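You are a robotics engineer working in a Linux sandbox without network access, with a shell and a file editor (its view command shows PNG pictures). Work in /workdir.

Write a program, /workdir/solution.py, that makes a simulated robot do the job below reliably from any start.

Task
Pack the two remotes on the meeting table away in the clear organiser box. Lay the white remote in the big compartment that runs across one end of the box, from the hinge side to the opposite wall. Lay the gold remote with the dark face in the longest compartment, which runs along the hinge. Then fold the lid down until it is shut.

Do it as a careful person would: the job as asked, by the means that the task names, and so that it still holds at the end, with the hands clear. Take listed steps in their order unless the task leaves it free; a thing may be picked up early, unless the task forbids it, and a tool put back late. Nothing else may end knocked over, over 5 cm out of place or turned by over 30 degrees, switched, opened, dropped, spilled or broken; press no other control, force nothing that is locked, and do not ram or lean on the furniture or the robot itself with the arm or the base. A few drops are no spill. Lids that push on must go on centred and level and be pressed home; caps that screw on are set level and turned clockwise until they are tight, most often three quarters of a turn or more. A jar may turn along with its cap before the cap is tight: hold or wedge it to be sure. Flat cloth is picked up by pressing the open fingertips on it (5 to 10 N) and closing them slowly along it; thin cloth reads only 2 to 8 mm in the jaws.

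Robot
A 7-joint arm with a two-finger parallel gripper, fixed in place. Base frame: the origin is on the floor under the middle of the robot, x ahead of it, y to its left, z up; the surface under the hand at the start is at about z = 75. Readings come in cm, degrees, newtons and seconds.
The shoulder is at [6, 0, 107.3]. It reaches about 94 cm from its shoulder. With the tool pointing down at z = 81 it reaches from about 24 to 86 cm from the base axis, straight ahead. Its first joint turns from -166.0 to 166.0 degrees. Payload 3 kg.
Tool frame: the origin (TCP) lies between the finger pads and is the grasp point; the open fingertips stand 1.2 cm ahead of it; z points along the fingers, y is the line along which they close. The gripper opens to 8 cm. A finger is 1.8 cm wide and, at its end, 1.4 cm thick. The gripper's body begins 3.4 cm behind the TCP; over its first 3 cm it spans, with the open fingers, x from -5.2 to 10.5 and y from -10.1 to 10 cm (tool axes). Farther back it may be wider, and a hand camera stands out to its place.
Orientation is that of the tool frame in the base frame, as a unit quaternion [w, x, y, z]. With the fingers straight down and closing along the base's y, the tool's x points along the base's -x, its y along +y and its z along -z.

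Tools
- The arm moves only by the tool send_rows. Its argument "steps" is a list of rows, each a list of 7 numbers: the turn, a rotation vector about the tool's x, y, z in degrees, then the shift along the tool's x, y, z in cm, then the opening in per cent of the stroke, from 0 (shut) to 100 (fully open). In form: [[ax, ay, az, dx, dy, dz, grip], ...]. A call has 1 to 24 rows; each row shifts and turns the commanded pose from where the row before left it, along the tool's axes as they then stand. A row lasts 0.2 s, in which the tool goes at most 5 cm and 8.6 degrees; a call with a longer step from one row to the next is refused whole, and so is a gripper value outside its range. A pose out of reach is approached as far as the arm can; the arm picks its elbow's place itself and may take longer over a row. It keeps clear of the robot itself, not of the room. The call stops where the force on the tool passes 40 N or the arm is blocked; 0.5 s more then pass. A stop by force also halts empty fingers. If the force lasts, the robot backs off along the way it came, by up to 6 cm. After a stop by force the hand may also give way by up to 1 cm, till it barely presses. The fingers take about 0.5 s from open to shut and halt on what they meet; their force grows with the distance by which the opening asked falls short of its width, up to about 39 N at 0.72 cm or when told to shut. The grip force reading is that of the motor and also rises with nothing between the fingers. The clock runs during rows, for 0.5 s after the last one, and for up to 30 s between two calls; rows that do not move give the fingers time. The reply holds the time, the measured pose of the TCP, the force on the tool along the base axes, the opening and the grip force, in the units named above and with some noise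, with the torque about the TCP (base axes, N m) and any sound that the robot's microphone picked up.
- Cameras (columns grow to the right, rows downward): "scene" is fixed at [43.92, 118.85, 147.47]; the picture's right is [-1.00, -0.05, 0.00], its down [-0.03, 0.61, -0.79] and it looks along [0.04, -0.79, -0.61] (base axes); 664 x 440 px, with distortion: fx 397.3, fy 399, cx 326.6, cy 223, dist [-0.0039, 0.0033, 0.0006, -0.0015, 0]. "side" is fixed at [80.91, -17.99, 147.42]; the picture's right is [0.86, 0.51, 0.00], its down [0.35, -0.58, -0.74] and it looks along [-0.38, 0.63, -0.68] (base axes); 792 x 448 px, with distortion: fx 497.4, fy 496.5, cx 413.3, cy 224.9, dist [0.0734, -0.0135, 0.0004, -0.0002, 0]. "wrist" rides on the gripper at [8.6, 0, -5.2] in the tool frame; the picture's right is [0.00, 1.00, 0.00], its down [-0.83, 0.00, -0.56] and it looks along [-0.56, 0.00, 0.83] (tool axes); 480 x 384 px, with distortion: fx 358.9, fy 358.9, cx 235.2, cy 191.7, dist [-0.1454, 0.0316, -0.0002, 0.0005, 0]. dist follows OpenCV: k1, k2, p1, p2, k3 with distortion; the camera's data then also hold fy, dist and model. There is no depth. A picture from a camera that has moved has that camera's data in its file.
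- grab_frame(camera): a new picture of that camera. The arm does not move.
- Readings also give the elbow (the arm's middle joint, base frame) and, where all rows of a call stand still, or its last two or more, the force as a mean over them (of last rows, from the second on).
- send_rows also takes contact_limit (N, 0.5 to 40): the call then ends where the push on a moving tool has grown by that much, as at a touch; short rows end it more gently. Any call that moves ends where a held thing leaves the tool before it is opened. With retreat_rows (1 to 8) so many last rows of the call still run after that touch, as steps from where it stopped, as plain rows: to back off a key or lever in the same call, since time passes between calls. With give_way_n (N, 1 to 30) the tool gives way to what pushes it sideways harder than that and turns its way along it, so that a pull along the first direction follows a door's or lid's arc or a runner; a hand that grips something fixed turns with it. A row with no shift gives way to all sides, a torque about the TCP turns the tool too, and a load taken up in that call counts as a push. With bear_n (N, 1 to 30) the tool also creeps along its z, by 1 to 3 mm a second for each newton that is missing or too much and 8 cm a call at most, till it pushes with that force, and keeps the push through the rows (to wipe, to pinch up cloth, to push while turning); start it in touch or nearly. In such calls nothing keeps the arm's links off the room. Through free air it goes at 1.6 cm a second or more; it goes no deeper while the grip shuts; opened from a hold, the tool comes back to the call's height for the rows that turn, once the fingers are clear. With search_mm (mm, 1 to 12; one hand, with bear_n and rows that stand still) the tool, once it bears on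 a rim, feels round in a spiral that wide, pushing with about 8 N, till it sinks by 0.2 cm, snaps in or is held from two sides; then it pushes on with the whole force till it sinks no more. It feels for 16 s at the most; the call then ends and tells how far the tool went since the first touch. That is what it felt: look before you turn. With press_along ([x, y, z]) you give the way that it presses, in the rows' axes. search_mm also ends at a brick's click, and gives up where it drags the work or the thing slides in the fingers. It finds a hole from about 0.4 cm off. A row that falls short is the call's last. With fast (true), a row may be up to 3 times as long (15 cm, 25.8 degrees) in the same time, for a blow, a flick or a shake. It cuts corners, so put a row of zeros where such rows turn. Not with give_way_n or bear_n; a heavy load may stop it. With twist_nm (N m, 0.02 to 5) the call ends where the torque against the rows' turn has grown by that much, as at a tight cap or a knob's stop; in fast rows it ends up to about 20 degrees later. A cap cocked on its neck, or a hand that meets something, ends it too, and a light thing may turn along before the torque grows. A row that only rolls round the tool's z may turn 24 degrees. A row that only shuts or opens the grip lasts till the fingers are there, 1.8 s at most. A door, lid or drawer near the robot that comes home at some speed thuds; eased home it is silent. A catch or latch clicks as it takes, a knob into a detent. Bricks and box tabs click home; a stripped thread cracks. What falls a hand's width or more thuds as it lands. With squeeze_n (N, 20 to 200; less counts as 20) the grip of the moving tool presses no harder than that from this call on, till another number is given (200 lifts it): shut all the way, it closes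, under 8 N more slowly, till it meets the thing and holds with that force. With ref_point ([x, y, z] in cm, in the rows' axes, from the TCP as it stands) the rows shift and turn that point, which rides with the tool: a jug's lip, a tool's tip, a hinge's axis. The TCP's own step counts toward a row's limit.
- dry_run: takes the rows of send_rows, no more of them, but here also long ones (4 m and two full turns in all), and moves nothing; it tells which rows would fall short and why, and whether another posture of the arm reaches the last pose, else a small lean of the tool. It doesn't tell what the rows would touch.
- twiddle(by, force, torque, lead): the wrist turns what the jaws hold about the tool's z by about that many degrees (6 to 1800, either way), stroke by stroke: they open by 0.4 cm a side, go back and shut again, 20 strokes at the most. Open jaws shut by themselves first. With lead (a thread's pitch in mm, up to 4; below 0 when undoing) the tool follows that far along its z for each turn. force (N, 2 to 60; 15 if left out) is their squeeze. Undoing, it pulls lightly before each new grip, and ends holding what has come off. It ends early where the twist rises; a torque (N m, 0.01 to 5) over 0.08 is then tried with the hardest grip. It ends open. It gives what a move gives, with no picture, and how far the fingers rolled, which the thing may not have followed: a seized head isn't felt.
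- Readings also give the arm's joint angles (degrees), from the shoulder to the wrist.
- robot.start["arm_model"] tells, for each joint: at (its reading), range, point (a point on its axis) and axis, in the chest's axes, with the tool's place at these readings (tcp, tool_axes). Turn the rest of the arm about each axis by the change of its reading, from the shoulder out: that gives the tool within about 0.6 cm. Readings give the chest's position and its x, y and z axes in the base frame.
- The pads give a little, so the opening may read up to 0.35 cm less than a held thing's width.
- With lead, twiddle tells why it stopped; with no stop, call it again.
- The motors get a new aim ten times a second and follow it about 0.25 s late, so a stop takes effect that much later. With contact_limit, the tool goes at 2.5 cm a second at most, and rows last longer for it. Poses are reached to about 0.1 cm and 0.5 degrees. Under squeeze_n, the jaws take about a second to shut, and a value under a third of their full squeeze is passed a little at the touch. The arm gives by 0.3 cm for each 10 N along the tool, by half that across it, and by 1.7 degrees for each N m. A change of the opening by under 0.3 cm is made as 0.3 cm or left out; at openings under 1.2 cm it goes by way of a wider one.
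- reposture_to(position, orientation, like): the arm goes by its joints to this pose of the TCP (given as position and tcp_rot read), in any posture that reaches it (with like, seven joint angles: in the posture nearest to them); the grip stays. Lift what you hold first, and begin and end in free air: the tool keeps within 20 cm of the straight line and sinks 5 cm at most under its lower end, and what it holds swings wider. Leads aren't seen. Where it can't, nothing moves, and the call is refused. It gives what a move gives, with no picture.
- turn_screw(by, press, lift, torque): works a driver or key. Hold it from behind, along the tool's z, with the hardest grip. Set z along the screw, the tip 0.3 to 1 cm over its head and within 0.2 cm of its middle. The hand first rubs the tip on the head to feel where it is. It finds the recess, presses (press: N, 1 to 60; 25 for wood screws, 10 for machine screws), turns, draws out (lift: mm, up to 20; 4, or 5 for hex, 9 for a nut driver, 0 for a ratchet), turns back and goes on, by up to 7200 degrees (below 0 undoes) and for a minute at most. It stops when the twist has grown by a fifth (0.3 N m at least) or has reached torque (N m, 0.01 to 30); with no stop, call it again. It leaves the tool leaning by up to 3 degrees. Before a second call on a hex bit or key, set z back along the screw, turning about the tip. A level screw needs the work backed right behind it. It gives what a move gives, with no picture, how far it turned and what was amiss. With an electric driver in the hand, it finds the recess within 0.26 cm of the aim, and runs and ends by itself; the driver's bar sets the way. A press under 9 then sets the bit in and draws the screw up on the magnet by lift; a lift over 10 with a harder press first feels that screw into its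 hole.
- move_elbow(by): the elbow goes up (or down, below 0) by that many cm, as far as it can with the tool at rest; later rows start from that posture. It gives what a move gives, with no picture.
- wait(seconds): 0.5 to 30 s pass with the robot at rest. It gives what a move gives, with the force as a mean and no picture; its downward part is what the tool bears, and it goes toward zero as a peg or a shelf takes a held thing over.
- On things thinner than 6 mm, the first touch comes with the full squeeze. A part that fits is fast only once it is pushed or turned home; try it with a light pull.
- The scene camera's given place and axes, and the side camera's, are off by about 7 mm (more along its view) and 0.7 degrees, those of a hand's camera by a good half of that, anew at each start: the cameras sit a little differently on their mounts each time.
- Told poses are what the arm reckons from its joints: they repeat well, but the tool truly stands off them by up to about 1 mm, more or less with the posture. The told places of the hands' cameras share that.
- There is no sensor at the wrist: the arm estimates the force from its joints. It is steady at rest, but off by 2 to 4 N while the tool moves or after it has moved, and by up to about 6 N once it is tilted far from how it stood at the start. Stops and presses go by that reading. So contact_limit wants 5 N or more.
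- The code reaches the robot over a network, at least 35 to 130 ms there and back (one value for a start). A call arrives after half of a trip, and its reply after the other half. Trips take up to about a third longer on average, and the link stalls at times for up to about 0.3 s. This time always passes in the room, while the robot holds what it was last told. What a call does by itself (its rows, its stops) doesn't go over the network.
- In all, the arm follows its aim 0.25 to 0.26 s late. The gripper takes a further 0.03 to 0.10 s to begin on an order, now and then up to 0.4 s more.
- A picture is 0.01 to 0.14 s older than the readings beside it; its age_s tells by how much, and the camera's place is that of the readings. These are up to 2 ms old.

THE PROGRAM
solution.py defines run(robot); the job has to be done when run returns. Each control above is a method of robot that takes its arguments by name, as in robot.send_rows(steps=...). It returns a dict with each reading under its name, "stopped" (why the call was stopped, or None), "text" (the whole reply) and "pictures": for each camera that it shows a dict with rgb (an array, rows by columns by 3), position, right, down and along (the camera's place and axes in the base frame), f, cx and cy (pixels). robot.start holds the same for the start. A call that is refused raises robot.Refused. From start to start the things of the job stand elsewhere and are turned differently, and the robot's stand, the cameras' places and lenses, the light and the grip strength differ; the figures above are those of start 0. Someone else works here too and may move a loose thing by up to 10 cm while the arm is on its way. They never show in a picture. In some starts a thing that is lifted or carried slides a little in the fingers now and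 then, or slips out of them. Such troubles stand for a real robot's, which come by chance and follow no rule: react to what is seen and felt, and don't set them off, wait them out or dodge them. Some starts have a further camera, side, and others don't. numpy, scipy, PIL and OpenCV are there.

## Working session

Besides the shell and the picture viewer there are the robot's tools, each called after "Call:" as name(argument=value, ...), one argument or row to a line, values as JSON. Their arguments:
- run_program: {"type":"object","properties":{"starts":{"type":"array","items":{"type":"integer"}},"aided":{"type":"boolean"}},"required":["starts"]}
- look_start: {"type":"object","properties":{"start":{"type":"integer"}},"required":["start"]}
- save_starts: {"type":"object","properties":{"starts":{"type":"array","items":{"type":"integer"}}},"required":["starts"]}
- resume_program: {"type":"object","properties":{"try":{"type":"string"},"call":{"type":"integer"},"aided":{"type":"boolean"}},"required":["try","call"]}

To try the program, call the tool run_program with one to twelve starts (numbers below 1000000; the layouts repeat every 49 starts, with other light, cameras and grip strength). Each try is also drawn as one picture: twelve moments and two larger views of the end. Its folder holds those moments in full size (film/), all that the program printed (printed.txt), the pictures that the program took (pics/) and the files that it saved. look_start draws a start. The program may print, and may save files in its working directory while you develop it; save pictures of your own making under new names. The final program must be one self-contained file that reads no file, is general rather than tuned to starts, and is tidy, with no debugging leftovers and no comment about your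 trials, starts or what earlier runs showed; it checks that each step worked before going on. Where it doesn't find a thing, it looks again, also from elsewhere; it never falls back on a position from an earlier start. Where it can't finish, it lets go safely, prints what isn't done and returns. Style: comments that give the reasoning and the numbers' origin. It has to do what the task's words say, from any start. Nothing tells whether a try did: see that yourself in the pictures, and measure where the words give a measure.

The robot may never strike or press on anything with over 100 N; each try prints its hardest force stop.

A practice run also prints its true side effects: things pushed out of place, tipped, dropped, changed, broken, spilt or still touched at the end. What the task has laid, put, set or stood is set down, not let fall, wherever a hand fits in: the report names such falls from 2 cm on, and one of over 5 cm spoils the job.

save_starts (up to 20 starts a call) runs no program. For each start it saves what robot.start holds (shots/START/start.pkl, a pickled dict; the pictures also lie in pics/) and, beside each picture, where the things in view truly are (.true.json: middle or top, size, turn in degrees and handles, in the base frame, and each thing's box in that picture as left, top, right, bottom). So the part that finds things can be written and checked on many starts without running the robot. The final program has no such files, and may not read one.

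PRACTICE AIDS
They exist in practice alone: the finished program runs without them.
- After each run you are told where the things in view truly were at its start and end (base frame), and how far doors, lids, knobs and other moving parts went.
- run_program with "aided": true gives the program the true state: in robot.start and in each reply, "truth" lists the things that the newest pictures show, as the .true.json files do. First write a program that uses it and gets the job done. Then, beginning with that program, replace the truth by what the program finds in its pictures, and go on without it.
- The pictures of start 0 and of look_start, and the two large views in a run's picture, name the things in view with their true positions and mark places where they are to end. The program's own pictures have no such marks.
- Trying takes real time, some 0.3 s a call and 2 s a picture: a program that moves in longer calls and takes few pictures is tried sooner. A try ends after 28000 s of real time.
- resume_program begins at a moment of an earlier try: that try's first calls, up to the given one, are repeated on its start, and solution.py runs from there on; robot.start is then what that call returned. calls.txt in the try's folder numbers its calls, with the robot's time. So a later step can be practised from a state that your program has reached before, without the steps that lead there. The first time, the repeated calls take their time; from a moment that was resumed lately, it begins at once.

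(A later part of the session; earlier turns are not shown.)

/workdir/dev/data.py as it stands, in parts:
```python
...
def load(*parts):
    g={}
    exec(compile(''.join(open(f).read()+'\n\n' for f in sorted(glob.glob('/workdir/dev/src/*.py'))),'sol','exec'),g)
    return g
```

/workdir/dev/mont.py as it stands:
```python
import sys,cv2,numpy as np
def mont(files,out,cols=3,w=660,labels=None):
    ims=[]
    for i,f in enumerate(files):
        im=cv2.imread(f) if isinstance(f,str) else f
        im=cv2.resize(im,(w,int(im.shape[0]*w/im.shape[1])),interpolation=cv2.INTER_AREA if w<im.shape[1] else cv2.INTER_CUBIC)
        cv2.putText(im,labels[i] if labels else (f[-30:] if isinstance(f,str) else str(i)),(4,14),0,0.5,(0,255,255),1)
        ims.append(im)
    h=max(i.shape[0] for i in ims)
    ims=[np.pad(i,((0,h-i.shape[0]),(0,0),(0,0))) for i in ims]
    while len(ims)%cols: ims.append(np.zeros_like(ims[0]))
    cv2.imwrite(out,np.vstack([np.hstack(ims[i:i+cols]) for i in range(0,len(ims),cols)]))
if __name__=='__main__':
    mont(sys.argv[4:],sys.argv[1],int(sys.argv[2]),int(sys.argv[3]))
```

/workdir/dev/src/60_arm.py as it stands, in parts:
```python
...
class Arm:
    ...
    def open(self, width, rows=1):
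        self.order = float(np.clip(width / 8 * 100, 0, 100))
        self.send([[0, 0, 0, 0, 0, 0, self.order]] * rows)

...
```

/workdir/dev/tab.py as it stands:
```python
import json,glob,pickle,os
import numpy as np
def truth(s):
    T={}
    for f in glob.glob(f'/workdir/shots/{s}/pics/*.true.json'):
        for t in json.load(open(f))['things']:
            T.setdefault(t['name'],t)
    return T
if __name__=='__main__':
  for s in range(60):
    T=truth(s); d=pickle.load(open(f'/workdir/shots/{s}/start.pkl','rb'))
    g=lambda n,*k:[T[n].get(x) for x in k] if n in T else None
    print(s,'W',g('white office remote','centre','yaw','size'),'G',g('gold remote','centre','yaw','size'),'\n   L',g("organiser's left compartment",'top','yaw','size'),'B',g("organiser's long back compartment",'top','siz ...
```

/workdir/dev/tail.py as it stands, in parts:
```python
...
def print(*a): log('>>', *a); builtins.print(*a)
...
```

```bash
cd /workdir/dev/src; cat 60_arm*
```

```text
# ---------------------------------------------------------------- the arm

def plain_posture(tool):
    """Rough joint angles for a tool that points down: the elbow up, the forearm not rolled."""
    return np.array([bearing(tool.p - SHOULDER), 0, 0, 110, 0, 70, -heading(tool)])


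class Joints:
    """A model of the arm, to foresee how its joints will run."""

    def __init__(self, start):
        model = {name: np.array(value, float) for name, value in start["arm_model"].items()}
        chest = Pose(np.array(start["chest position"], float), np.transpose(start["chest axes"]))
        self.at, self.range = model["at"], model["range"]
        self.points, self.axes = chest(model["point"]), unit(model["axis"]) @ chest.R.T
        self.tool = chest @ Pose(model["tcp"], model["tool_axes"].T)

    def towards(self, postures, goal):
        """A step of each posture towards a tool pose by the least change, as the arm takes it."""
        link, points, axes = level(0, 0, 0, 0), [], []
        for point, axis, change in zip(self.points, self.axes, (postures - self.at).T):
            R = turn(np.outer(change, axis))
            link = link @ Pose(point - R @ point, R)
            points.append(link([point])[:, 0])
            axes.append(link.R @ axis)
        tool = link @ self.tool
        motion = np.concatenate([np.cross(axes, tool.p - points) / 100, axes], axis=2).swapaxes(0, 1)
        miss = np.c_[(goal.p - tool.p) / 100, Rotation.from_matrix(goal.R @ tool.R.swapaxes(1, 2)).as_rotvec()]
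        change = np.degrees(miss[:, None] @ np.linalg.pinv(motion))[:, 0]
        return postures + change / np.maximum(np.abs(change).max(axis=1, keepdims=True) / 15, 1)

    def best_start(self, way):
        """The posture from which the arm follows a way with the most degrees to spare in
        every joint, and that margin.  Racing joints, as by a straight wrist, count against it."""
        postures = plain_posture(way[0]) + np.outer(range(-80, 81, 8), [-0.8, 0, 1, 0, 0, 0, 0])
        for _ in range(20):
            postures = self.towards(postures, way[0])
        starts, margins = postures, np.full(len(postures), np.inf)
        for pose in fill(way, 1.5, 3):
            last, postures = postures, self.towards(self.towards(postures, pose), pose)
            spare = np.minimum(postures - self.range[:, 0], self.range[:, 1] - postures).min(axis=1)
            margins = np.minimum(margins, spare - np.abs(postures - last).max(axis=1))
        margins = minimum_filter1d(margins, 3)  # the arm only comes near the posture asked for
        return margins.max(), starts[margins.argmax()]


class Arm:
    """Moves through poses given in the base frame."""

    def __init__(self, robot):
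        self.robot = robot
        self.reading = robot.start
        self.joints = Joints(robot.start)
        self.order = 100.0  # the opening last asked for, in per cent
        self.from_camera = Shot(robot.start["pictures"]["wrist"]).told.inverse() @ self.tool

    @property
    def tool(self):
        w, x, y, z = self.reading["tcp_rot"]
        return Pose(np.array(self.reading["position"], float), Rotation.from_quat([x, y, z, w]).as_matrix())

    @property
    def opening(self):
        return self.reading["grip_width"]

    @property
    def twisted(self):
        """Whether the upper arm or the forearm has rolled far from the plain posture."""
        angles = self.reading["joint angles"]
        return abs(angles[2]) > 35 or abs(angles[4]) > 90

    def rows(self, way):
        return [[*map(float, np.r_[turn_between(a.R, b.R), a.local(b.p)]), self.order]
                for a, b in zip([self.tool] + way, way)]

    def can(self, poses):
        """Whether the arm itself reaches all along the way through poses."""
        for step in (8, 12, 20, 40, 400):
            way = fill([self.tool] + poses, step, min(step * 4, 100))
            if len(way) <= 24:
                break
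        try:
            return "would fall short" not in self.robot.dry_run(steps=self.rows(way[:24]))["text"]
        except self.robot.Refused:
            return False

    def send(self, rows, **options):
        """False if the rows ended at a touch that contact_limit was waiting for."""
        self.reading = self.robot.send_rows(steps=rows, **options)
        why = self.reading["stopped"]
        if why and "as much as was asked" not in why:
            raise Mishap(why)
        return not why

    def move(self, poses, step=3.0, exact=True, **options):
        """Go through poses in rows of step cm."""
        way = fill([self.tool] + poses, step, 6.0)
        for first in range(0, len(way), 22):
            part = way[first:first + 22]
            if not self.send(self.rows(fill([self.tool, part[0]], 4, 7)[:3] + part[1:]), **options):
                return
            miss, twist = self.tool.apart(part[-1])
            if exact and (miss > 1 or twist > 4):
                raise Mishap("the arm fell short of its way")

    def feel(self, pose, step=0.5):
        """Go slowly to a pose but stop at a touch; the distance left.

        The limit lies above the 4 N by which the force reading is off in motion.
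        """
        self.move([pose], step, exact=False, contact_limit=7)
        return self.tool.apart(pose)[0]

    def drag(self, shift):
        """Shift level while bearing down with 8 N, which the reading's error cannot undo."""
        count = int(np.ceil(np.linalg.norm(shift) / 0.6))
        rows = [[0, 0, 0, 0, 0, 0, self.order]] * 4 + self.rows([self.tool.moved(shift / count)]) * count
        for first in range(0, len(rows), 24):
            self.send(rows[first:first + 24], bear_n=8, press_along=list(map(float, -self.tool.R[2])))

    def reposture(self, tool, like):
        x, y, z, w = map(float, Rotation.from_matrix(tool.R).as_quat())
        self.reading = self.robot.reposture_to(position=list(map(float, tool.p)), orientation=[w, x, y, z],
                                               like=list(map(float, like)))

    def open(self, width, rows=1):
        self.order = float(np.clip(width / 8 * 100, 0, 100))
        self.send([[0, 0, 0, 0, 0, 0, self.order]] * rows)

    def shot(self, camera):
        return Shot(self.robot.grab_frame(camera=camera)["pictures"][camera])

    def tool_at(self, shot):
        """The tool's pose in a hand-camera picture; it may have crept since the last reading."""
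        return shot.told @ self.from_camera
```

```bash
cd /workdir/dev/src; cat 70_job*
```

```text
# ---------------------------------------------------------------- the job

class Job:
    def __init__(self, robot):
        self.arm = Arm(robot)
        self.fixed = [name for name in robot.start["pictures"] if name != "wrist"]
        self.fix = np.zeros(6)  # the hand camera's true seat on its mount
        self.offsets = {}  # how far each fixed camera sees things from where they are
        self.views = []  # the pictures since the last move of a thing
        self.room = None
        self.load = None  # the remote in the fingers and its pose in the tool's frame
        self.taken_at = None  # the tool's pose when it gripped the load
        self.gripped = None  # a picture of the load at that time, and its pose then
        self.exit = []  # the way out of the tight place that the hand is in
        self.packed = []
        self.shut = False
        self.swings = 0

    # ------------------------------------------------------------ moving and looking

    def route(self, start, end, opening, load=None):
        return plan_route(self.room, start, end, opening, *(load or ()))

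    def go(self, end):
        """Take the hand, and what it holds, to a pose by a clear way."""
        way = self.route(self.arm.tool, end, self.arm.opening, self.load)
        if way is None or not self.arm.can(way):
            raise Mishap("there is no clear way for the hand")
        self.arm.move(way, 3.0 if self.load else 4.0)

    def overhead(self, end):
        """A move above everything on the table, for when the box's place is not known."""
        start = self.arm.tool
        self.arm.move([within_reach(start.moved(UP * max(HIGH - start.p[2], 0))), end], 4.0)

    @staticmethod
    def above(tool, height=LIFT):
        return within_reach(tool.moved(height * UP))

    def over(self, tool):
        """Above a pose in the box, on a line parallel to the lid, which leans over it."""
        return tool.moved(self.room.box.R @ [-0.5, 0, LIFT])

    def back_off(self):
        way, self.exit = self.exit, []
        self.arm.move(way, 1.5)

    def reposture(self, end, like):
        """Rise into free air, and go by the joints to a pose there."""
        tool = self.arm.tool
        way = self.route(tool, self.above(tool, max(ALOFT - tool.p[2], 0)), self.arm.opening)
        self.arm.move(way or [], 4.0, exact=False)
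        if self.arm.tool.p[2] < HIGH + 3:
            raise Mishap("the hand cannot get up into free air")
        self.arm.reposture(end, like)

    def untwist(self):
        """Undo the elbow's drift to one side, which costs reach and is not allowed for in plans."""
        if self.arm.twisted:
            place = (SHOULDER + 45 * unit((self.arm.tool.p - SHOULDER) * [1, 1, 0])) * [1, 1, 0] + ALOFT * UP
            self.reposture(aimed(place, -UP, 45), plain_posture(aimed(place, -UP, 45)))

    def look(self):
        self.views.append(self.arm.shot("wrist").correct(self.fix))
        return self.views[-1]

    def fixed_shots(self):
        shots = [self.arm.shot(name) for name in self.fixed]
        for name, shot in zip(self.fixed, shots):
            shot.eye = shot.eye.moved(-self.offsets.get(name, np.zeros(3)))
        self.views += shots
        return shots

    @staticmethod
    def view(target, roll, back=8):
        """A pose above the lid's height whose camera has the target well in view."""
        tool = aimed(np.array([*target[:2], HIGH]), -UP, roll)
        return within_reach(tool.moved(back * tool.R[:, 0]))

    def box_view(self, box, swing=0):
        """The camera stays before the lid, which would hide the box."""
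        toward = wrap(bearing(SHOULDER - box.p) - box.yaw - 180)
        return self.view(box([-1, 0, 0]), np.clip(toward + swing, -88, 88) - toward, 12)

    # ------------------------------------------------------------ the box

    def survey(self):
        """Find the box roughly, then exactly from three sides, which calibrates the hand camera."""
        self.arm.open(8)
        seen = {name: spot_box(self.arm.shot(name)) for name in self.fixed}
        guesses = [pose for _, pose in sorted(sum(seen.values(), []), key=lambda guess: -guess[0])]
        sweep = [level(0, 0, 0, yaw) @ level(62, 0, 0, 0) for yaw in (0, 30, -30, 60, -60, 90, -90)]
        for guess in guesses[:3] + sweep:
            if not 35 < np.linalg.norm((guess.p - SHOULDER)[:2]) < 90:
                continue
            self.overhead(self.box_view(guess))
            shots = [self.look()]
            box, _, met = fit_box(shots, spot_box(shots[0], guess)[0][1], self.fix, calibrate=True)
            if met < 0.45:
                continue
            for swing in (-80, 80):
                self.overhead(self.box_view(box, swing))
                shots.append(self.look())
            box, fix, met = fit_box(shots, box, self.fix, calibrate=True)
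            if met > 0.5:
                self.room = self.room or Room(box, STANDING)
                self.room.box, self.fix = box, fix
                for name, guesses in seen.items():
                    close = [pose.p - box.p for _, pose in guesses if np.all(np.less(pose.apart(box), (6, 6)))]
                    self.offsets[name] = close[0] if close else np.zeros(3)
                return
        raise GiveUp("the box was not found")

    def refit_box(self, shot):
        """Follow the light box, which any touch may have shifted."""
        for guess in (lambda: self.room.box, lambda: spot_box(shot, self.room.box)[0][1]):
            box, _, met = fit_box([shot], guess(), self.fix)
            log('   met', met, box.p, box.yaw)
            if met > 0.4:
                self.room.box = box
                return True
        return False

    def inspect(self):
        """See where the box stands now, whether its lid is down, and what lies in its place."""
        self.views = []
        self.untwist()
        self.go(self.box_view(self.room.box))
        self.arm.open(8)
        shot = self.look()
        if not self.refit_box(shot):
            self.survey()
            self.overhead(self.box_view(self.room.box))
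            shot = self.look()
        # The label rises 0.3 for each degree that the lid stays open.
        label = self.room.box @ LABEL_SHUT
        likeness, seen = max((fit_remote([shot], LABEL, label.moved(rise * UP), [0, 2]) for rise in range(4)),
                             key=lambda fit: fit[0])
        log('   label', likeness, label.local(seen.p))
        self.room.lid = 0.0 if likeness > 0.55 else STANDING
        self.shut = likeness > 0.55 and seen.p[2] - label.p[2] < 0.5
        if self.room.lid == STANDING:
            self.packed = [remote for remote in (WHITE, GOLD) if self.in_place(remote, shot)]

    def in_place(self, remote, shot):
        """Whether a remote shows lying on the floor of its compartment."""
        middle, half, _ = BAYS[remote.name]
        xs, ys = self.room.box(middle)[:2, None] + np.arange(-20, 20, 0.2)
        likeness, pose = spot_remote(shot, remote, sheet(xs, ys, FLOOR + THICK), 3)[0]
        log('   in place', remote.name, likeness, self.room.box.local(pose.p))
        if likeness > 0.62:
            self.room.remotes[remote.name] = pose
        return likeness > 0.62 and self.inside(remote, pose)

    def inside(self, remote, pose):
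        middle, half, _ = BAYS[remote.name]
        corners = self.room.box.local(pose(remote_points(remote)))
        return outside(corners - middle, half, 0).max() < 0.6 and corners[:, 2].max() < RIM - 0.5

    # ------------------------------------------------------------ finding a remote

    def sightings(self, remote, shots):
        """Where the fixed cameras suggest that a remote lies, the likeliest first."""
        xs, ys = self.room.box.p[:2, None] + np.arange(-65, 65, 0.25)
        found = [fit for shot in shots for fit in spot_remote(shot, remote, sheet(xs, ys, FACE), 4)
                 if 15 < np.linalg.norm((fit[1].p - SHOULDER)[:2]) < 105]
        poses = [pose for _, pose in sorted(found, key=lambda fit: -fit[0])]
        return [pose for i, pose in enumerate(poses) if all(pose.apart(other)[0] > 6 for other in poses[:i])]

    def examine(self, remote, near):
        """The remote's pose if it lies near there: flat on the table, or else as two views show it."""
        xs, ys = near[:2, None] + np.arange(-26, 26, 0.2)
        self.go(self.view(near, 0))
        shots = [self.look()]
        likeness, pose = spot_remote(shots[0], remote, sheet(xs, ys, FACE), 3)[0]
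        log('   examine', remote.name, likeness, self.room.box.local(pose.p))
        if likeness > 0.75 and self.on_table(remote, pose):
            return pose
        self.go(self.view(near, 75))
        shots.append(self.look())
        guesses = [pose for shot in shots for z in (FACE, FACE + 3, RIM + THICK + 0.5)
                   for _, pose in spot_remote(shot, remote, sheet(xs, ys, z), 1)]
        likeness, pose = max((fit_remote(shots, remote, guess, FREE, (0.5, 0.3, 0.15)) for guess in guesses),
                             key=lambda fit: fit[0])
        log('   examine free', remote.name, likeness, self.room.box.local(pose.p), pose.R[2])
        if likeness < 0.6:
            return None
        if self.on_table(remote, pose):
            return fit_remote(shots, remote, level(*pose.p[:2], FACE, pose.yaw), FLAT)[1]
        return pose

    def on_table(self, remote, pose):
        body = self.room.box.local(pose(remote_points(remote)))
        return body[:, 2].max() < FACE + 1.5 and outside(body - BOX_MIDDLE, BOX_HALF, 2).min() > -0.7

    def find(self, remote):
        """Look where the remote was last, where the fixed cameras suggest, then all round the box."""
        shots = self.fixed_shots()
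        guesses = {other.name: self.sightings(other, shots) for other in (WHITE, GOLD) if other not in self.packed}
        places = [pose.p for pose in guesses[remote.name][:3]]
        if remote.name in self.room.remotes:
            places.insert(0, self.room.remotes[remote.name].p)
        self.room.remotes.update({name: poses[0] for name, poses in guesses.items() if poses})
        places += list(self.room.box(grid([-20, 0, 20], [10, 35, -15], [0])))
        for i, place in enumerate(places):
            if all(np.linalg.norm((place - other)[:2]) > 6 for other in places[:i]):
                pose = self.examine(remote, place)
                if pose is not None:
                    self.room.remotes[remote.name] = pose
                    return pose
        raise GiveUp(f"the {remote.name} remote was not found")

    # ------------------------------------------------------------ handling a remote

    def hover(self, remote, pose, tool, opening):
        """A stop on a clear way down to a pose at a remote, if possible with most of it in view."""
        backed = tool.moved(-9 * tool.R[:, 2])
        for stop in (backed.moved((pose.p - tool.p) * 0.6), backed, tool.moved(9 * UP)):
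            way = fill([within_reach(stop), self.above(tool, 3), tool], 0.5, 4)
            gaps = self.room.clearance(stack(way), opening, remote)
            if gaps.min() > max(gaps[-1] - 0.1, 0.2) or gaps.min() > ROOMY:
                return within_reach(stop)
        return within_reach(stop) if gaps.min() > 0.2 else None

    def way_to(self, remote, pose, tool, opening):
        """The way from here down to a pose at a remote, if it is clear and in reach."""
        stop = self.hover(remote, pose, tool, opening)
        way = stop and self.route(self.arm.tool, stop, opening)
        return way + [tool] if way and self.arm.can(way + [tool]) else None

    def approach(self, remote, pose, tool, opening):
        """Stop above a remote for a last look, in case it has been moved; correct tool by it."""
        self.arm.open(max(opening, remote.width))
        self.go(self.hover(remote, pose, tool, opening))
        likeness, seen = fit_remote([self.look()], remote, pose, FLAT)
        shift, twist = seen.apart(pose)
        log('   close look', likeness, shift, twist)
        if likeness < 0.5 or shift > 0.9 or twist > 3:
            raise Mishap(f"the {remote.name} remote is no longer where it was")
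        tool = seen @ pose.inverse() @ tool
        self.exit = [self.above(tool)]
        return seen, tool

    def take(self, remote, pose, grip):
        arm = self.arm
        pose, tool = self.approach(remote, pose, grip.tool, grip.opening)
        arm.move([self.above(tool, 3)], 2.0)
        if arm.feel(tool) > 0.35:
            raise Mishap("the fingers met something on their way down")
        arm.open(0)
        if abs(arm.opening - remote.width + 0.1) > 0.35:
            arm.open(grip.opening)
            raise Mishap(f"the fingers did not close squarely on the {remote.name} remote")
        shot = self.look()
        self.taken_at = arm.tool_at(shot)
        held = settled(self.taken_at.inverse() @ pose)
        self.load, self.gripped = (remote, held), (shot, self.taken_at @ held)
        log('   grip', grip.along, grip.bite, grip.opening, held.p, 'blind' if grip.blind else '')
        self.back_off()

    def slid(self):
        """Compare the load with its picture at the grip; True if it has slid in the fingers."""
        remote, held = self.load
        shot = self.look()
        tool = self.arm.tool_at(shot)
        for droop in (0, 10, -10, 22, -22):  # about the line between the pads
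            guess = tool @ Pose(np.zeros(3), turn([0, droop, 0])) @ held
            likeness, pose = fit_remote([shot], remote, guess, GRIPPED, (0.3, 0.1, 0.04), self.gripped)
            seen = tool.inverse() @ pose
            log('   in hand', likeness, held.local(seen.p), turn_between(held.R, seen.R))
            if likeness > 0.65:
                break
        else:
            raise Mishap(f"the {remote.name} remote has slid out of sight")
        if np.all(np.less(seen.apart(held), (0.15, 1.5))):  # the fit's own scatter stays under half of this
            return False
        self.load = remote, seen
        return True

    def let_go(self, opening):
        remote, held = self.load
        self.room.remotes[remote.name] = self.arm.tool @ held
        self.arm.open(opening, rows=3)
        self.load = None
        self.back_off()

    def set_down(self, tool, *then):
        """Lower the load until it bears on the table, and go on from that touch through then."""
        arm = self.arm
        self.go(self.above(tool, 4))
        self.exit = [self.above(tool)]
        arm.feel(tool.moved(-0.15 * UP))
        if then:
            early = max(arm.tool.p[2] - tool.p[2], 0)
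            arm.move([pose.moved(early * UP) for pose in then], 0.8)
            self.exit = [self.above(arm.tool)]
        self.let_go(self.load[0].width + 1.2)

    def laying_from(self, start, before, remote, held):
        """A laying that the arm can reach from start, after the poses before."""
        for height, laying in plan_layings(self.room, remote, held):
            carry = self.route(start, self.over(laying), remote.width, (remote, held))
            if carry and self.arm.can(before + carry + [laying]):
                log('   laying height', height)
                return laying
        return None

    def pack(self, remote, pose, grips):
        """Take a remote straight into its compartment; False if no grip allows that."""
        least = 0.5 if remote is WHITE else 1
        for grip in [grip for grip in grips if abs(grip.along) >= least and not grip.blind][:12]:
            way, held = self.way_to(remote, pose, grip.tool, grip.opening), settled(grip.tool.inverse() @ pose)
            laying = way and self.laying_from(self.above(grip.tool), way, remote, held)
            if laying:
                break
        else:
            return False
        self.take(remote, pose, grip)
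        arrived = False
        for _ in range(6):
            if self.slid():
                laying = self.laying_from(self.arm.tool, [], *self.load)
                if laying is None:
                    raise Mishap(f"the {remote.name} remote slid too far in the fingers")
            elif arrived:
                break
            self.go(self.over(laying))
            arrived = True
        self.exit = [self.over(laying)]
        if self.arm.feel(laying) > 0.8 or fall(self.arm.tool @ self.load[1]) > 4.5:
            raise Mishap("the hand met something above the compartment")
        self.let_go(remote.width + RELEASE)
        return True

    def stage(self, remote, pose, grips, flip=False):
        """Carry a remote to where it can be gripped well; False if it cannot be taken."""
        wood = Wood(self.views, self.room.box)
        for grip in grips[:12]:
            way, held = self.way_to(remote, pose, grip.tool, grip.opening), settled(grip.tool.inverse() @ pose)
            ending = plan_flip(remote, held) if flip else [held.inverse()]
            for tools in itertools.islice(plan_staging(self.room, remote, ending, wood), 8 if way else 0):
                carry = self.route(self.above(grip.tool), self.above(tools[0], 4), remote.width, (remote, held))
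                if carry and self.arm.can(way + carry + tools[::3]):
                    log('   stage', flip, grip.lean, self.room.box.local(tools[-1].p), tools[0].R[:, 2])
                    self.take(remote, pose, grip)
                    self.set_down(*tools)
                    return True
        return False

    def flip(self, remote, pose, grips):
        """Turn a remote face up.  The more the hand leans back to take it, the less it must lean after."""
        grips = [grip for grip in grips if abs(grip.along) == 1 and grip.lean >= 20 and not grip.blind]
        return self.stage(remote, pose, sorted(grips, key=lambda grip: -grip.lean), flip=True)

    def slide(self, remote, pose, goal):
        """Drag a remote by a fingertip to where it can be gripped well in the room goal."""
        arm = self.arm
        plans = plan_slide(self.room, goal, remote, pose, Wood(self.views, self.room.box))
        for press, shift in itertools.islice(plans, 16):
            way = self.way_to(remote, pose, press, 0)
            if way and arm.can(way + [press.moved(shift)]):
                break
        else:
            return False
        log('   slide', pose.local(press.p), press.R[2], self.room.box.R.T @ shift)
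        pose, press = self.approach(remote, pose, press, 0)
        arm.open(0)
        arm.move([self.above(press, 1.5)], 2.0)
        if not 0.45 < arm.feel(press.moved(-1.3 * UP), 0.3) < 1.9:
            raise Mishap(f"the fingertips did not come down on the {remote.name} remote")
        arm.drag(shift)
        self.room.remotes[remote.name], self.exit = pose.moved(shift), [self.above(arm.tool)]
        self.back_off()
        return True

    def advance(self, remote):
        """The next step that brings a remote nearer to its compartment."""
        pose = self.find(remote)
        if self.inside(remote, pose):
            self.packed.append(remote)
            return
        room, standing = self.room, self.room.with_lid(STANDING)
        grips, flat = plan_grips(room, remote, pose), self.on_table(remote, pose)
        deep = [grip for grip in grips if grip.bite > 1.1]
        if room.lid == STANDING:
            if (self.pack(remote, pose, deep) or (flat and self.slide(remote, pose, room))
                    or self.stage(remote, pose, grips)):
                return
            if flat:  # the standing lid bars the arm's way
                self.inspect()
                return self.swing_lid(down=True)
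        elif flat and plan_grips(standing, remote, pose, sure=True):
            return self.swing_lid(down=False)
        elif (self.stage(remote, pose, deep) or (flat and self.slide(remote, pose, room))
              or self.stage(remote, pose, grips)):
            return
        raise GiveUp(f"the hand cannot get at the {remote.name} remote")

    # ------------------------------------------------------------ the lid

    def choose_swing(self, down):
        """Of the clear ways to swing the lid, the one that leans most and still leaves the joints
        10 degrees to spare: a pose aloft, the posture there, the way to the lid and the swing."""
        options = []
        for hold in HOLDS:
            swing = plan_swing(self.room.box, hold, down)
            top = self.above(swing[0], ALOFT - swing[0].p[2])
            if overreach(stack(swing)).max() < -1 and self.room.remote_gap(stack(swing)(HOUSING)).min() > 0.6:
                way = self.route(top, swing[0], FORK_GAP)
                if way:
                    margin, posture = self.arm.joints.best_start([top] + way + swing[1:])
                    options.append(((min(margin, 10), hold.lean, margin, hold), top, posture, way, swing))
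        if not options:
            raise GiveUp("the lid is out of reach")
        log('   hold', *max(options, key=lambda option: option[0])[0][::-1], max(options, key=lambda option: option[0])[2])
        return max(options, key=lambda option: option[0])[1:]

    def swing_lid(self, down):
        """Carry the lid on one finger between standing and shut."""
        arm, room = self.arm, self.room
        self.swings += 1
        if self.swings > 6:
            raise GiveUp("the lid does not follow the hand")
        top, posture, way, swing = self.choose_swing(down)
        self.reposture(top, posture)
        if not arm.can(way + swing[1::2] + swing[-1:]):
            raise Mishap("the arm cannot follow the lid")
        arm.open(FORK_GAP)
        arm.move(way)
        if down:
            arm.move(swing[1:3], 1.5)
            arm.move(swing[3:-5], 0.8)
            arm.move(swing[-5:], 0.3)
        else:
            arm.move(swing[1:6], 0.3)
            arm.move(swing[6:-3], 0.8)
            arm.move(swing[-3:-1], 0.25)
            arm.move(swing[-1:], 1.0)
        room.lid = 0.0 if down else STANDING

    # ------------------------------------------------------------ the whole

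    def recover(self):
        """After a mishap: lift the hand clear, and put back what it still holds."""
        if self.load:
            self.arm.open(0)
            if self.arm.opening < 1:
                remote, held = self.load
                self.room.remotes[remote.name], self.load = self.arm.tool @ held, None
        self.back_off()
        if self.load:
            self.set_down(self.taken_at)

    def abandon(self):
        """Leave the hand empty and clear: put its load back, or failing that straight down."""
        try:
            self.recover()
        except (Mishap, self.arm.robot.Refused):
            if self.load:
                self.exit = [self.arm.tool]
                self.arm.feel(self.arm.tool.moved((TABLE - self.arm.tool.p[2]) * UP))
                self.let_go(self.load[0].width + RELEASE)

    def undone(self):
        return [f"the {remote.name} remote is not in its compartment"
                for remote in (WHITE, GOLD) if remote not in self.packed] + ["the lid is not shut"] * (not self.shut)

    def run(self):
        self.survey()
        mishaps = 0
        for _ in range(24):
            try:
                self.recover()
                self.inspect()
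                loose = [remote for remote in (WHITE, GOLD) if remote not in self.packed]
                if loose:
                    self.advance(loose[0])
                elif self.shut:
                    return
                else:
                    self.swing_lid(down=True)
            except (Mishap, self.arm.robot.Refused) as mishap:
                print("Mishap:", mishap)
                mishaps += 1
                if mishaps > 8:
                    break
        raise GiveUp("too many steps went wrong")


def run(robot):
    job = Job(robot)
    try:
        job.run()
    except (GiveUp, Mishap, robot.Refused) as why:
        print("Giving up:", why)
        with contextlib.suppress(Mishap, robot.Refused):
            job.abandon()
        print("Not done:", "; ".join(job.undone()))
```

```bash
cd /workdir; ls runs | tail -30; ls runs/033_start94 runs/027_start90; cat dev/pk.py dev/sm.py dev/lg.sh dev/x4.py dev/ed.py
```

```text
023_start46
024_start46
025_start46
026_start0
026_start12
026_start16
026_start24
026_start3
026_start36
026_start46
026_start9
027_start36
027_start53
027_start56
027_start59
027_start66
027_start68
027_start70
027_start83
027_start9
027_start90
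027_start94
027_start96
028_start0
029_start0
030_start0
031_start0
032_start0
033_start53
033_start94
runs/027_start90:
calls.txt
film
film.png
log.txt
p002_scene.pkl
p003_side.pkl
p005_wrist.pkl
p007_wrist.pkl
p010_wrist.pkl
p014_wrist.pkl
p015_scene.pkl
p016_side.pkl
p019_wrist.pkl
p025_wrist.pkl
p029_wrist.pkl
p031_wrist.pkl
p040_wrist.pkl
p041_scene.pkl
p042_side.pkl
p045_wrist.pkl
p048_wrist.pkl
p054_wrist.pkl
p058_wrist.pkl
p060_wrist.pkl
p063_wrist.pkl
p072_wrist.pkl
p073_scene.pkl
p074_side.pkl
p077_wrist.pkl
p080_wrist.pkl
p083_wrist.pkl
p086_wrist.pkl
p090_wrist.pkl
p096_wrist.pkl
p097_scene.pkl
p098_side.pkl
p101_wrist.pkl
p104_wrist.pkl
p108_wrist.pkl
p114_wrist.pkl
p115_scene.pkl
p116_side.pkl
p119_wrist.pkl
p122_wrist.pkl
p126_wrist.pkl
p132_wrist.pkl
p133_scene.pkl
p134_side.pkl
p137_wrist.pkl
p140_wrist.pkl
p143_wrist.pkl
p146_wrist.pkl
p151_wrist.pkl
p157_wrist.pkl
p158_scene.pkl
p159_side.pkl
p162_wrist.pkl
p165_wrist.pkl
p169_wrist.pkl
p175_wrist.pkl
p176_scene.pkl
p177_side.pkl
p180_wrist.pkl
p183_wrist.pkl
p187_wrist.pkl
p193_wrist.pkl
p194_scene.pkl
p195_side.pkl
p198_wrist.pkl
p201_wrist.pkl
p205_wrist.pkl
p211_wrist.pkl
p212_scene.pkl
p213_side.pkl
p216_wrist.pkl
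p219_wrist.pkl
p223_wrist.pkl
pics
printed.txt
solution.py

runs/033_start94:
calls.txt
film
film.png
log.txt
p002_scene.pkl
p003_side.pkl
p005_wrist.pkl
p007_wrist.pkl
p010_wrist.pkl
p014_wrist.pkl
p015_scene.pkl
p016_side.pkl
p019_wrist.pkl
p026_wrist.pkl
p030_wrist.pkl
p037_scene.pkl
p038_side.pkl
p040_scene.pkl
p041_side.pkl
p043_scene.pkl
p044_side.pkl
p046_scene.pkl
p047_side.pkl
p049_scene.pkl
p050_side.pkl
p055_wrist.pkl
p058_wrist.pkl
p062_wrist.pkl
p065_wrist.pkl
p066_scene.pkl
p067_side.pkl
pics
printed.txt
solution.py
import sys,pickle,cv2
from mont import mont
run=sys.argv[1]; names=sys.argv[4:]
mont([pickle.load(open(f'{run}/{n}.pkl','rb'))['rgb'][:,:,::-1].copy() for n in names],'/workdir/dev/m1.png',int(sys.argv[2]),int(sys.argv[3]),names)
import sys,re,glob
for d in sorted(glob.glob('/workdir/runs/'+sys.argv[1]+'_start*')):
    L=open(d+'/log.txt').read().split('\n'); T=[l for l in L if l.startswith('     lid')]
    ev=[]; last=''
    for l in L:
        m=re.match(r'#(\d+) t([\d.]+) (.*)',l)
        if m:
            last=m.group(1)
            if 'thud' in l: ev.append(f'thud@{last}:'+m.group(3).split()[0][:14])
            if 'as much as' in l: ev.append(f'touch@{last}:'+m.group(3).split()[0][5:14])
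            if 'reposture' in l: ev.append('rep')
        elif l.startswith('>>'): ev.append(f'[{last}:{l[3:75]}]')
        elif l.startswith('REFUSED'): ev.append(l[:90])
        elif l.startswith('   grip'): ev.append('grip')
        elif l.startswith('   slide'): ev.append('slide')
        elif l.startswith('   hold'): ev.append('hold'+','.join(re.findall(r'=([-\d.]+)',l)))
        elif l.startswith('   laying'): ev.append('h%.1f'%float(l.split()[-1]))
        elif l.startswith('   examine free'): ev.append('free')
    sq=lambda s:re.sub(' +',' ',s)
    print(d.split('/')[-1], ' '.join(ev))
    if T: print('   ', sq(T[0].split('|')[0]), '->', sq(T[-1]))
#!/bin/bash
# compact log
grep -v -e ' pic ' -e '== refit' -e 'open<inspect' $1/log.txt | sed -E -e 's/<run//' -e 's/<advance//' -e 's/ F\[[^]]*\]//' -e 's/ +/ /g' -e 's/([0-9]\.[0-9]{2})[0-9]+/\1/g' | cut -c1-150

def run(robot):
    job = Job(Spy(robot)); job.survey(); job.inspect()
    pose = job.find(GOLD)
    grips = [g for g in plan_grips(job.room, GOLD, pose) if g.bite > 1.1]
    move = job.arm.move
    def slow(poses, step=3.0, **k):
        if step == 0.8 and len(poses) > 10:
            for i in range(0, len(poses), 3):
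                move(poses[i:i + 3], step, **k); job.arm.shot('scene'); job.arm.shot(job.fixed[-1]) if len(job.fixed) > 1 else 0
        else: move(poses, step, **k)
    job.arm.move = slow
    log(job.flip(GOLD, pose, grips))
    p = job.arm.tool.p - 5 * job.arm.tool.R[:, 0]
    for roll in (0, 75, -75):
        job.go(job.view(p, roll)); job.look()
    job.go(job.view(p, 0).moved(-17 * UP) @ level(-6, 0, 0, 0)); job.look(); job.fixed_shots()
def sub(f,a,b):
    p='/workdir/dev/src/'+f; s=open(p).read(); assert s.count(a)==1,(f,s.count(a),a); open(p,'w').write(s.replace(a,b))
def between(f,a,b,new):
    p='/workdir/dev/src/'+f; s=open(p).read(); i=s.index(a); j=s.index(b,i) if b else len(s); open(p,'w').write(s[:i]+new+s[j:])
```

```bash
cd /workdir; cut -c1-230 runs/033_start94/log.txt | tail -70
```

```text
#10 pic wrist look<survey
== survey box [58.52 35.97] -0.16 fix [ 0.17  0.24 -0.39 -0.13  0.01 -0.17] 17.4s 
#12 t23.7  go<inspect n11 p[47.72, 29.25, 107.03] F[-0.3, -0.2, -0.7] w8.01 q[53, -7, -17, 126, -3, 60, 2]   
#13 t24.4  open<inspect n1 p[47.73, 29.24, 107.02] F[-0.2, -0.4, -0.7] w8.01 q[53, -6, -17, 126, -2, 60, 2]   
#14 pic wrist look<inspect
   met 0.9427083333333334 [58.5  35.97  0.  ] -0.15352812269755856
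== refit_box box [58.5  35.97] -0.15 fix [ 0.17  0.24 -0.39 -0.13  0.01 -0.17] 0.0s True
   label 0.04882306 [0.76 0.   0.07]
   in place white 0.91429615 [ 4.49 24.12 77.  ]
   in place gold 0.40014988 [ -1.62 -15.11  77.  ]
#15 pic scene fixed_shots<find
#16 pic side fixed_shots<find
#18 t40.9  go<examine<find n6 p[32.67, 11.77, 106.92] F[0.1, 1.1, -1.0] w8.01 q[44, -51, -19, 160, -15, 70, 14]   
#19 pic wrist look<examine<find
   examine gold 0.81305736 [-18.32 -21.07  76.8 ]
   stage True 35.0 [-21.   -11.85  76.7 ] [ 0.    0.87 -0.48]
#22 t44.8  open<approach<take<stage<flip n1 p[32.72, 11.79, 106.95] F[0.5, 1.2, -0.4] w6.69 q[44, -51, -19, 160, -15, 70, 14]   
#24 t49.9  slow<go<approach<take<stage<flip n22 p[40.79, 28.7, 91.27] F[-1.2, 1.1, 0.1] w6.69 q[66, -3, -32, 154, -60, 10, -64]   
#25 t52.1  slow<go<approach<take<stage<flip n8 p[41.04, 17.23, 84.2] F[-0.1, 0.3, -0.2] w6.69 q[54, 6, -28, 151, -158, 12, -11]   
#26 pic wrist look<approach<take<stage<flip
   close look 0.9106014 0.21295225726367725 0.1538120098832104
#27 t53.5  slow<take<stage<flip n3 p[38.49, 15.47, 79.67] F[0.0, 0.4, 0.5] w6.69 q[31, 10, -5, 156, -163, 21, -6]   
#28 t56.5  slow<feel<take<stage<flip n12 p[34.18, 13.39, 76.73] F[1.2, 0.6, 0.1] w6.69 q[1, 14, 22, 163, -164, 32, -10]   
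#29 t58.2  open<take<stage<flip n1 p[34.17, 13.45, 76.73] F[0.5, 0.1, -0.2] w4.65 q[1, 14, 22, 163, -163, 32, -11]   
     lid 86.0 box [58.4 36. ] 0 | [ 4.6 24.3 75.9] -28 0 | [-18.3 -21.   75.9] -165 0
#30 pic wrist look<take<stage<flip
   grip 1.0 1.5999999999999999 6.7 [ 4.95 -0.    3.33] 
#31 t60.3  slow<back_off<take<stage<flip n7 p[40.75, 16.62, 83.19] F[-0.5, -0.7, -2.1] w4.65 q[1, 7, 21, 153, -156, 15, -18]   
     lid 86.1 box [60.1 36.8] 3 | [ 4.2 23.3 75.9] -31 0 | [-14.3 -17.9  82.4] -168 0
#33 t67.4  slow<go<set_down<stage<flip n22 p[39.06, 33.76, 91.68] F[-0.3, -0.2, 0.4] w4.65 q[-58, 73, 73, 147, -118, 17, -10]   
     lid 86.1 box [60.1 36.8] 3 | [ 4.2 23.3 75.9] -31 0 | [-18.2  -1.8  86.2] 101 81
#34 t69.2  slow<go<set_down<stage<flip n6 p[37.54, 38.92, 91.71] F[-0.6, -1.0, -0.4] w4.65 q[-51, 84, 69, 142, -113, 12, 10]   
     lid 86.1 box [60.1 36.8] 3 | [ 4.2 23.3 75.9] -31 0 | [-22.3   4.6  85.7] 87 96
#35 t71.9  slow<feel<set_down<stage<flip n9 p[37.45, 38.96, 87.86] F[0.4, 0.6, 1.9] w4.65 q[-48, 86, 64, 138, -119, 8, 12] stopped in row 9: the force on the tool changed by as much as was aske  
     lid 86.1 box [60.1 36.8] 3 | [ 4.2 23.3 75.9] -31 0 | [-22.5   4.7  81.8] 87 96
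#36 t74.3  slow<set_down<stage<flip n9 p[37.54, 33.97, 87.32] F[0.5, 1.2, 11.6] w4.65 q[-53, 78, 59, 142, -115, 0, 7]   
     lid 86.1 box [60.1 36.8] 3 | [ 4.2 23.3 75.9] -31 0 | [-22.5   1.   81.7] 87 108
#37 pic scene slow<set_down<stage<flip
#38 pic side slow<set_down<stage<flip
#39 t76.7  slow<set_down<stage<flip n8 p[37.45, 29.54, 84.43] F[-0.5, -0.5, 5.1] w4.65 q[-54, 72, 52, 143, -114, -6, 4]   
     lid 86.1 box [60.1 36.8] 3 | [ 4.2 23.3 75.9] -31 0 | [-22.8  -1.   80.4] 87 135
#40 pic scene slow<set_down<stage<flip
#41 pic side slow<set_down<stage<flip
#42 t78.6  slow<set_down<stage<flip n6 p[37.5, 26.29, 81.47] F[-0.8, 0.1, 3.4] w4.65 q[-49, 57, 50, 145, -111, -5, 8]   
     lid 86.1 box [60.1 36.8] 3 | [ 4.2 23.3 75.9] -31 0 | [-22.8  -3.3  79. ] 87 152
#43 pic scene slow<set_down<stage<flip
#44 pic side slow<set_down<stage<flip
#45 t80.6  slow<set_down<stage<flip n6 p[37.47, 24.4, 77.83] F[-0.2, -0.4, 2.7] w4.65 q[-34, 38, 47, 149, -85, 10, 1]   
     lid 86.1 box [60.1 36.8] 3 | [ 4.2 23.3 75.9] -31 0 | [-22.8  -4.5  77. ] 87 171
#46 pic scene slow<set_down<stage<flip
#47 pic side slow<set_down<stage<flip
#48 t81.8  slow<set_down<stage<flip n2 p[37.56, 24.18, 76.89] F[0.2, 0.1, 3.5] w4.65 q[-31, 37, 48, 148, -79, 17, -1]   
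     lid 86.1 box [60.1 36.8] 3 | [ 4.2 23.3 75.9] -31 0 | [-22.8  -4.6  76.5] 87 175
#49 pic scene slow<set_down<stage<flip
#50 pic side slow<set_down<stage<flip
#51 t83.3  open<let_go<set_down<stage<flip n3 p[37.53, 24.22, 76.78] F[-0.1, 0.7, -0.6] w5.94 q[-30, 37, 48, 148, -79, 18, -1]   
     lid 86.1 box [60.1 36.8] 3 | [ 4.2 23.3 75.9] -31 0 | [-22.9  -4.7  76.1] 87 180
#52 t84.9  slow<back_off<let_go<set_down<stage<flip n5 p[37.56, 24.08, 83.41] F[-0.8, 0.7, -1.0] w5.94 q[-50, 30, 71, 155, -60, 22, -16]   
True
#54 t87.6  slow<go n10 p[31.59, 23.52, 106.99] F[0.6, 0.1, -1.6] w5.94 q[-93, 47, 140, 152, -30, 71, 26]   
#55 pic wrist look
#57 t91.3  slow<go n15 p[41.34, 21.92, 106.95] F[-1.3, -0.2, -0.5] w5.94 q[-76, 52, 120, 139, -44, 78, -50]   
#58 pic wrist look
#60 t96.5  slow<go n22 p[33.34, 30.51, 106.91] F[0.3, 0.4, -1.6] w5.94 q[-89, 31, 141, 143, -21, 64, 62]   
#61 t98.5  slow<go n7 p[30.83, 33.29, 107.06] F[-0.5, 0.1, -0.6] w5.94 q[-90, 28, 146, 142, -17, 63, 100]   
#62 pic wrist look
#64 t102.3  slow<go n15 p[36.16, 27.7, 89.92] F[-0.7, 0.0, -0.3] w5.94 q[-71, 13, 110, 154, -23, 33, 16]   
#65 pic wrist look
#66 pic scene fixed_shots
#67 pic side fixed_shots
```

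```bash
cd /workdir/dev; export OMP_NUM_THREADS=1 OPENBLAS_NUM_THREADS=1; python3 pk.py ../runs 3 480 027_start90/p045_wrist 027_start90/p054_wrist 027_start90/p058_wrist 033_start94/p055_wrist 033_start94/p058_wrist 033_start94/p065_wrist; python3 - <<'E'
import pickle
for f in ['027_start90/p045_wrist','027_start90/p054_wrist','033_start94/p065_wrist']:
    d=pickle.load(open('../runs/'+f+'.pkl','rb'))
    for k in ('white office remote','gold remote'): print(f,d['truth'][k])
E
cat data.py; ls ../runs/033_start53
```

```text
027_start90/p045_wrist {'name': 'white office remote', 'centre': [44.0, 57.2, 76.0], 'size': [4.9, 15.0, 1.8], 'yaw': -48.0, 'tilt': 180, 'foot_top_z': [75.1, 77.0]}
027_start90/p045_wrist {'name': 'gold remote', 'centre': [55.1, 13.5, 75.9], 'size': [4.7, 13.7, 1.8], 'yaw': -151.0, 'tilt': 0, 'foot_top_z': [75.0, 76.8]}
027_start90/p054_wrist {'name': 'white office remote', 'centre': [44.0, 57.2, 76.0], 'size': [4.9, 15.0, 1.8], 'yaw': -48.0, 'tilt': 180, 'foot_top_z': [75.1, 77.0]}
027_start90/p054_wrist {'name': 'gold remote', 'centre': [55.1, 13.5, 75.9], 'size': [4.7, 13.7, 1.8], 'yaw': -151.0, 'tilt': 0, 'foot_top_z': [75.0, 76.8]}
033_start94/p065_wrist {'name': 'white office remote', 'centre': [63.0, 60.3, 75.9], 'size': [4.9, 15.0, 1.8], 'yaw': -118.0, 'tilt': 0, 'foot_top_z': [75.0, 76.8]}
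033_start94/p065_wrist {'name': 'gold remote', 'centre': [37.5, 30.9, 76.1], 'size': [4.7, 13.7, 1.8], 'yaw': 0.0, 'tilt': 180, 'foot_top_z': [75.1, 77.0]}
import pickle,glob,numpy as np,json
from tab import truth
def boxtruth(T):
    L=np.array(T["organiser's left compartment"]['top']); K=np.array(T["organiser's long back compartment"]['top'])
    a=T["organiser's left compartment"]['yaw']+90; u=np.array([np.cos(np.radians(a)),np.sin(np.radians(a))]); v=np.array([-u[1],u[0]])
    c=(L[:2]-.25*u-11.7*v+K[:2]-4.75*u+5.2*v+np.array(T['organiser lid']['pivot'][:2])-10.35*u)/3
    return c[0],c[1],a
def start(s): return pickle.load(open(f'/workdir/shots/{s}/start.pkl','rb'))
def load(*parts):
    g={}
    exec(compile(''.join(open(f).read()+'\n\n' for f in sorted(glob.glob('/workdir/dev/src/*.py'))),'sol','exec'),g)
    return g
calls.txt
film
film.png
log.txt
p002_scene.pkl
p003_side.pkl
p005_wrist.pkl
p007_wrist.pkl
p010_wrist.pkl
p014_wrist.pkl
p015_scene.pkl
p016_side.pkl
p019_wrist.pkl
p022_wrist.pkl
p028_wrist.pkl
p032_wrist.pkl
p039_scene.pkl
p040_side.pkl
p042_scene.pkl
p043_side.pkl
p045_scene.pkl
p046_side.pkl
p048_scene.pkl
p049_side.pkl
p051_scene.pkl
p052_side.pkl
pics
printed.txt
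solution.py
```

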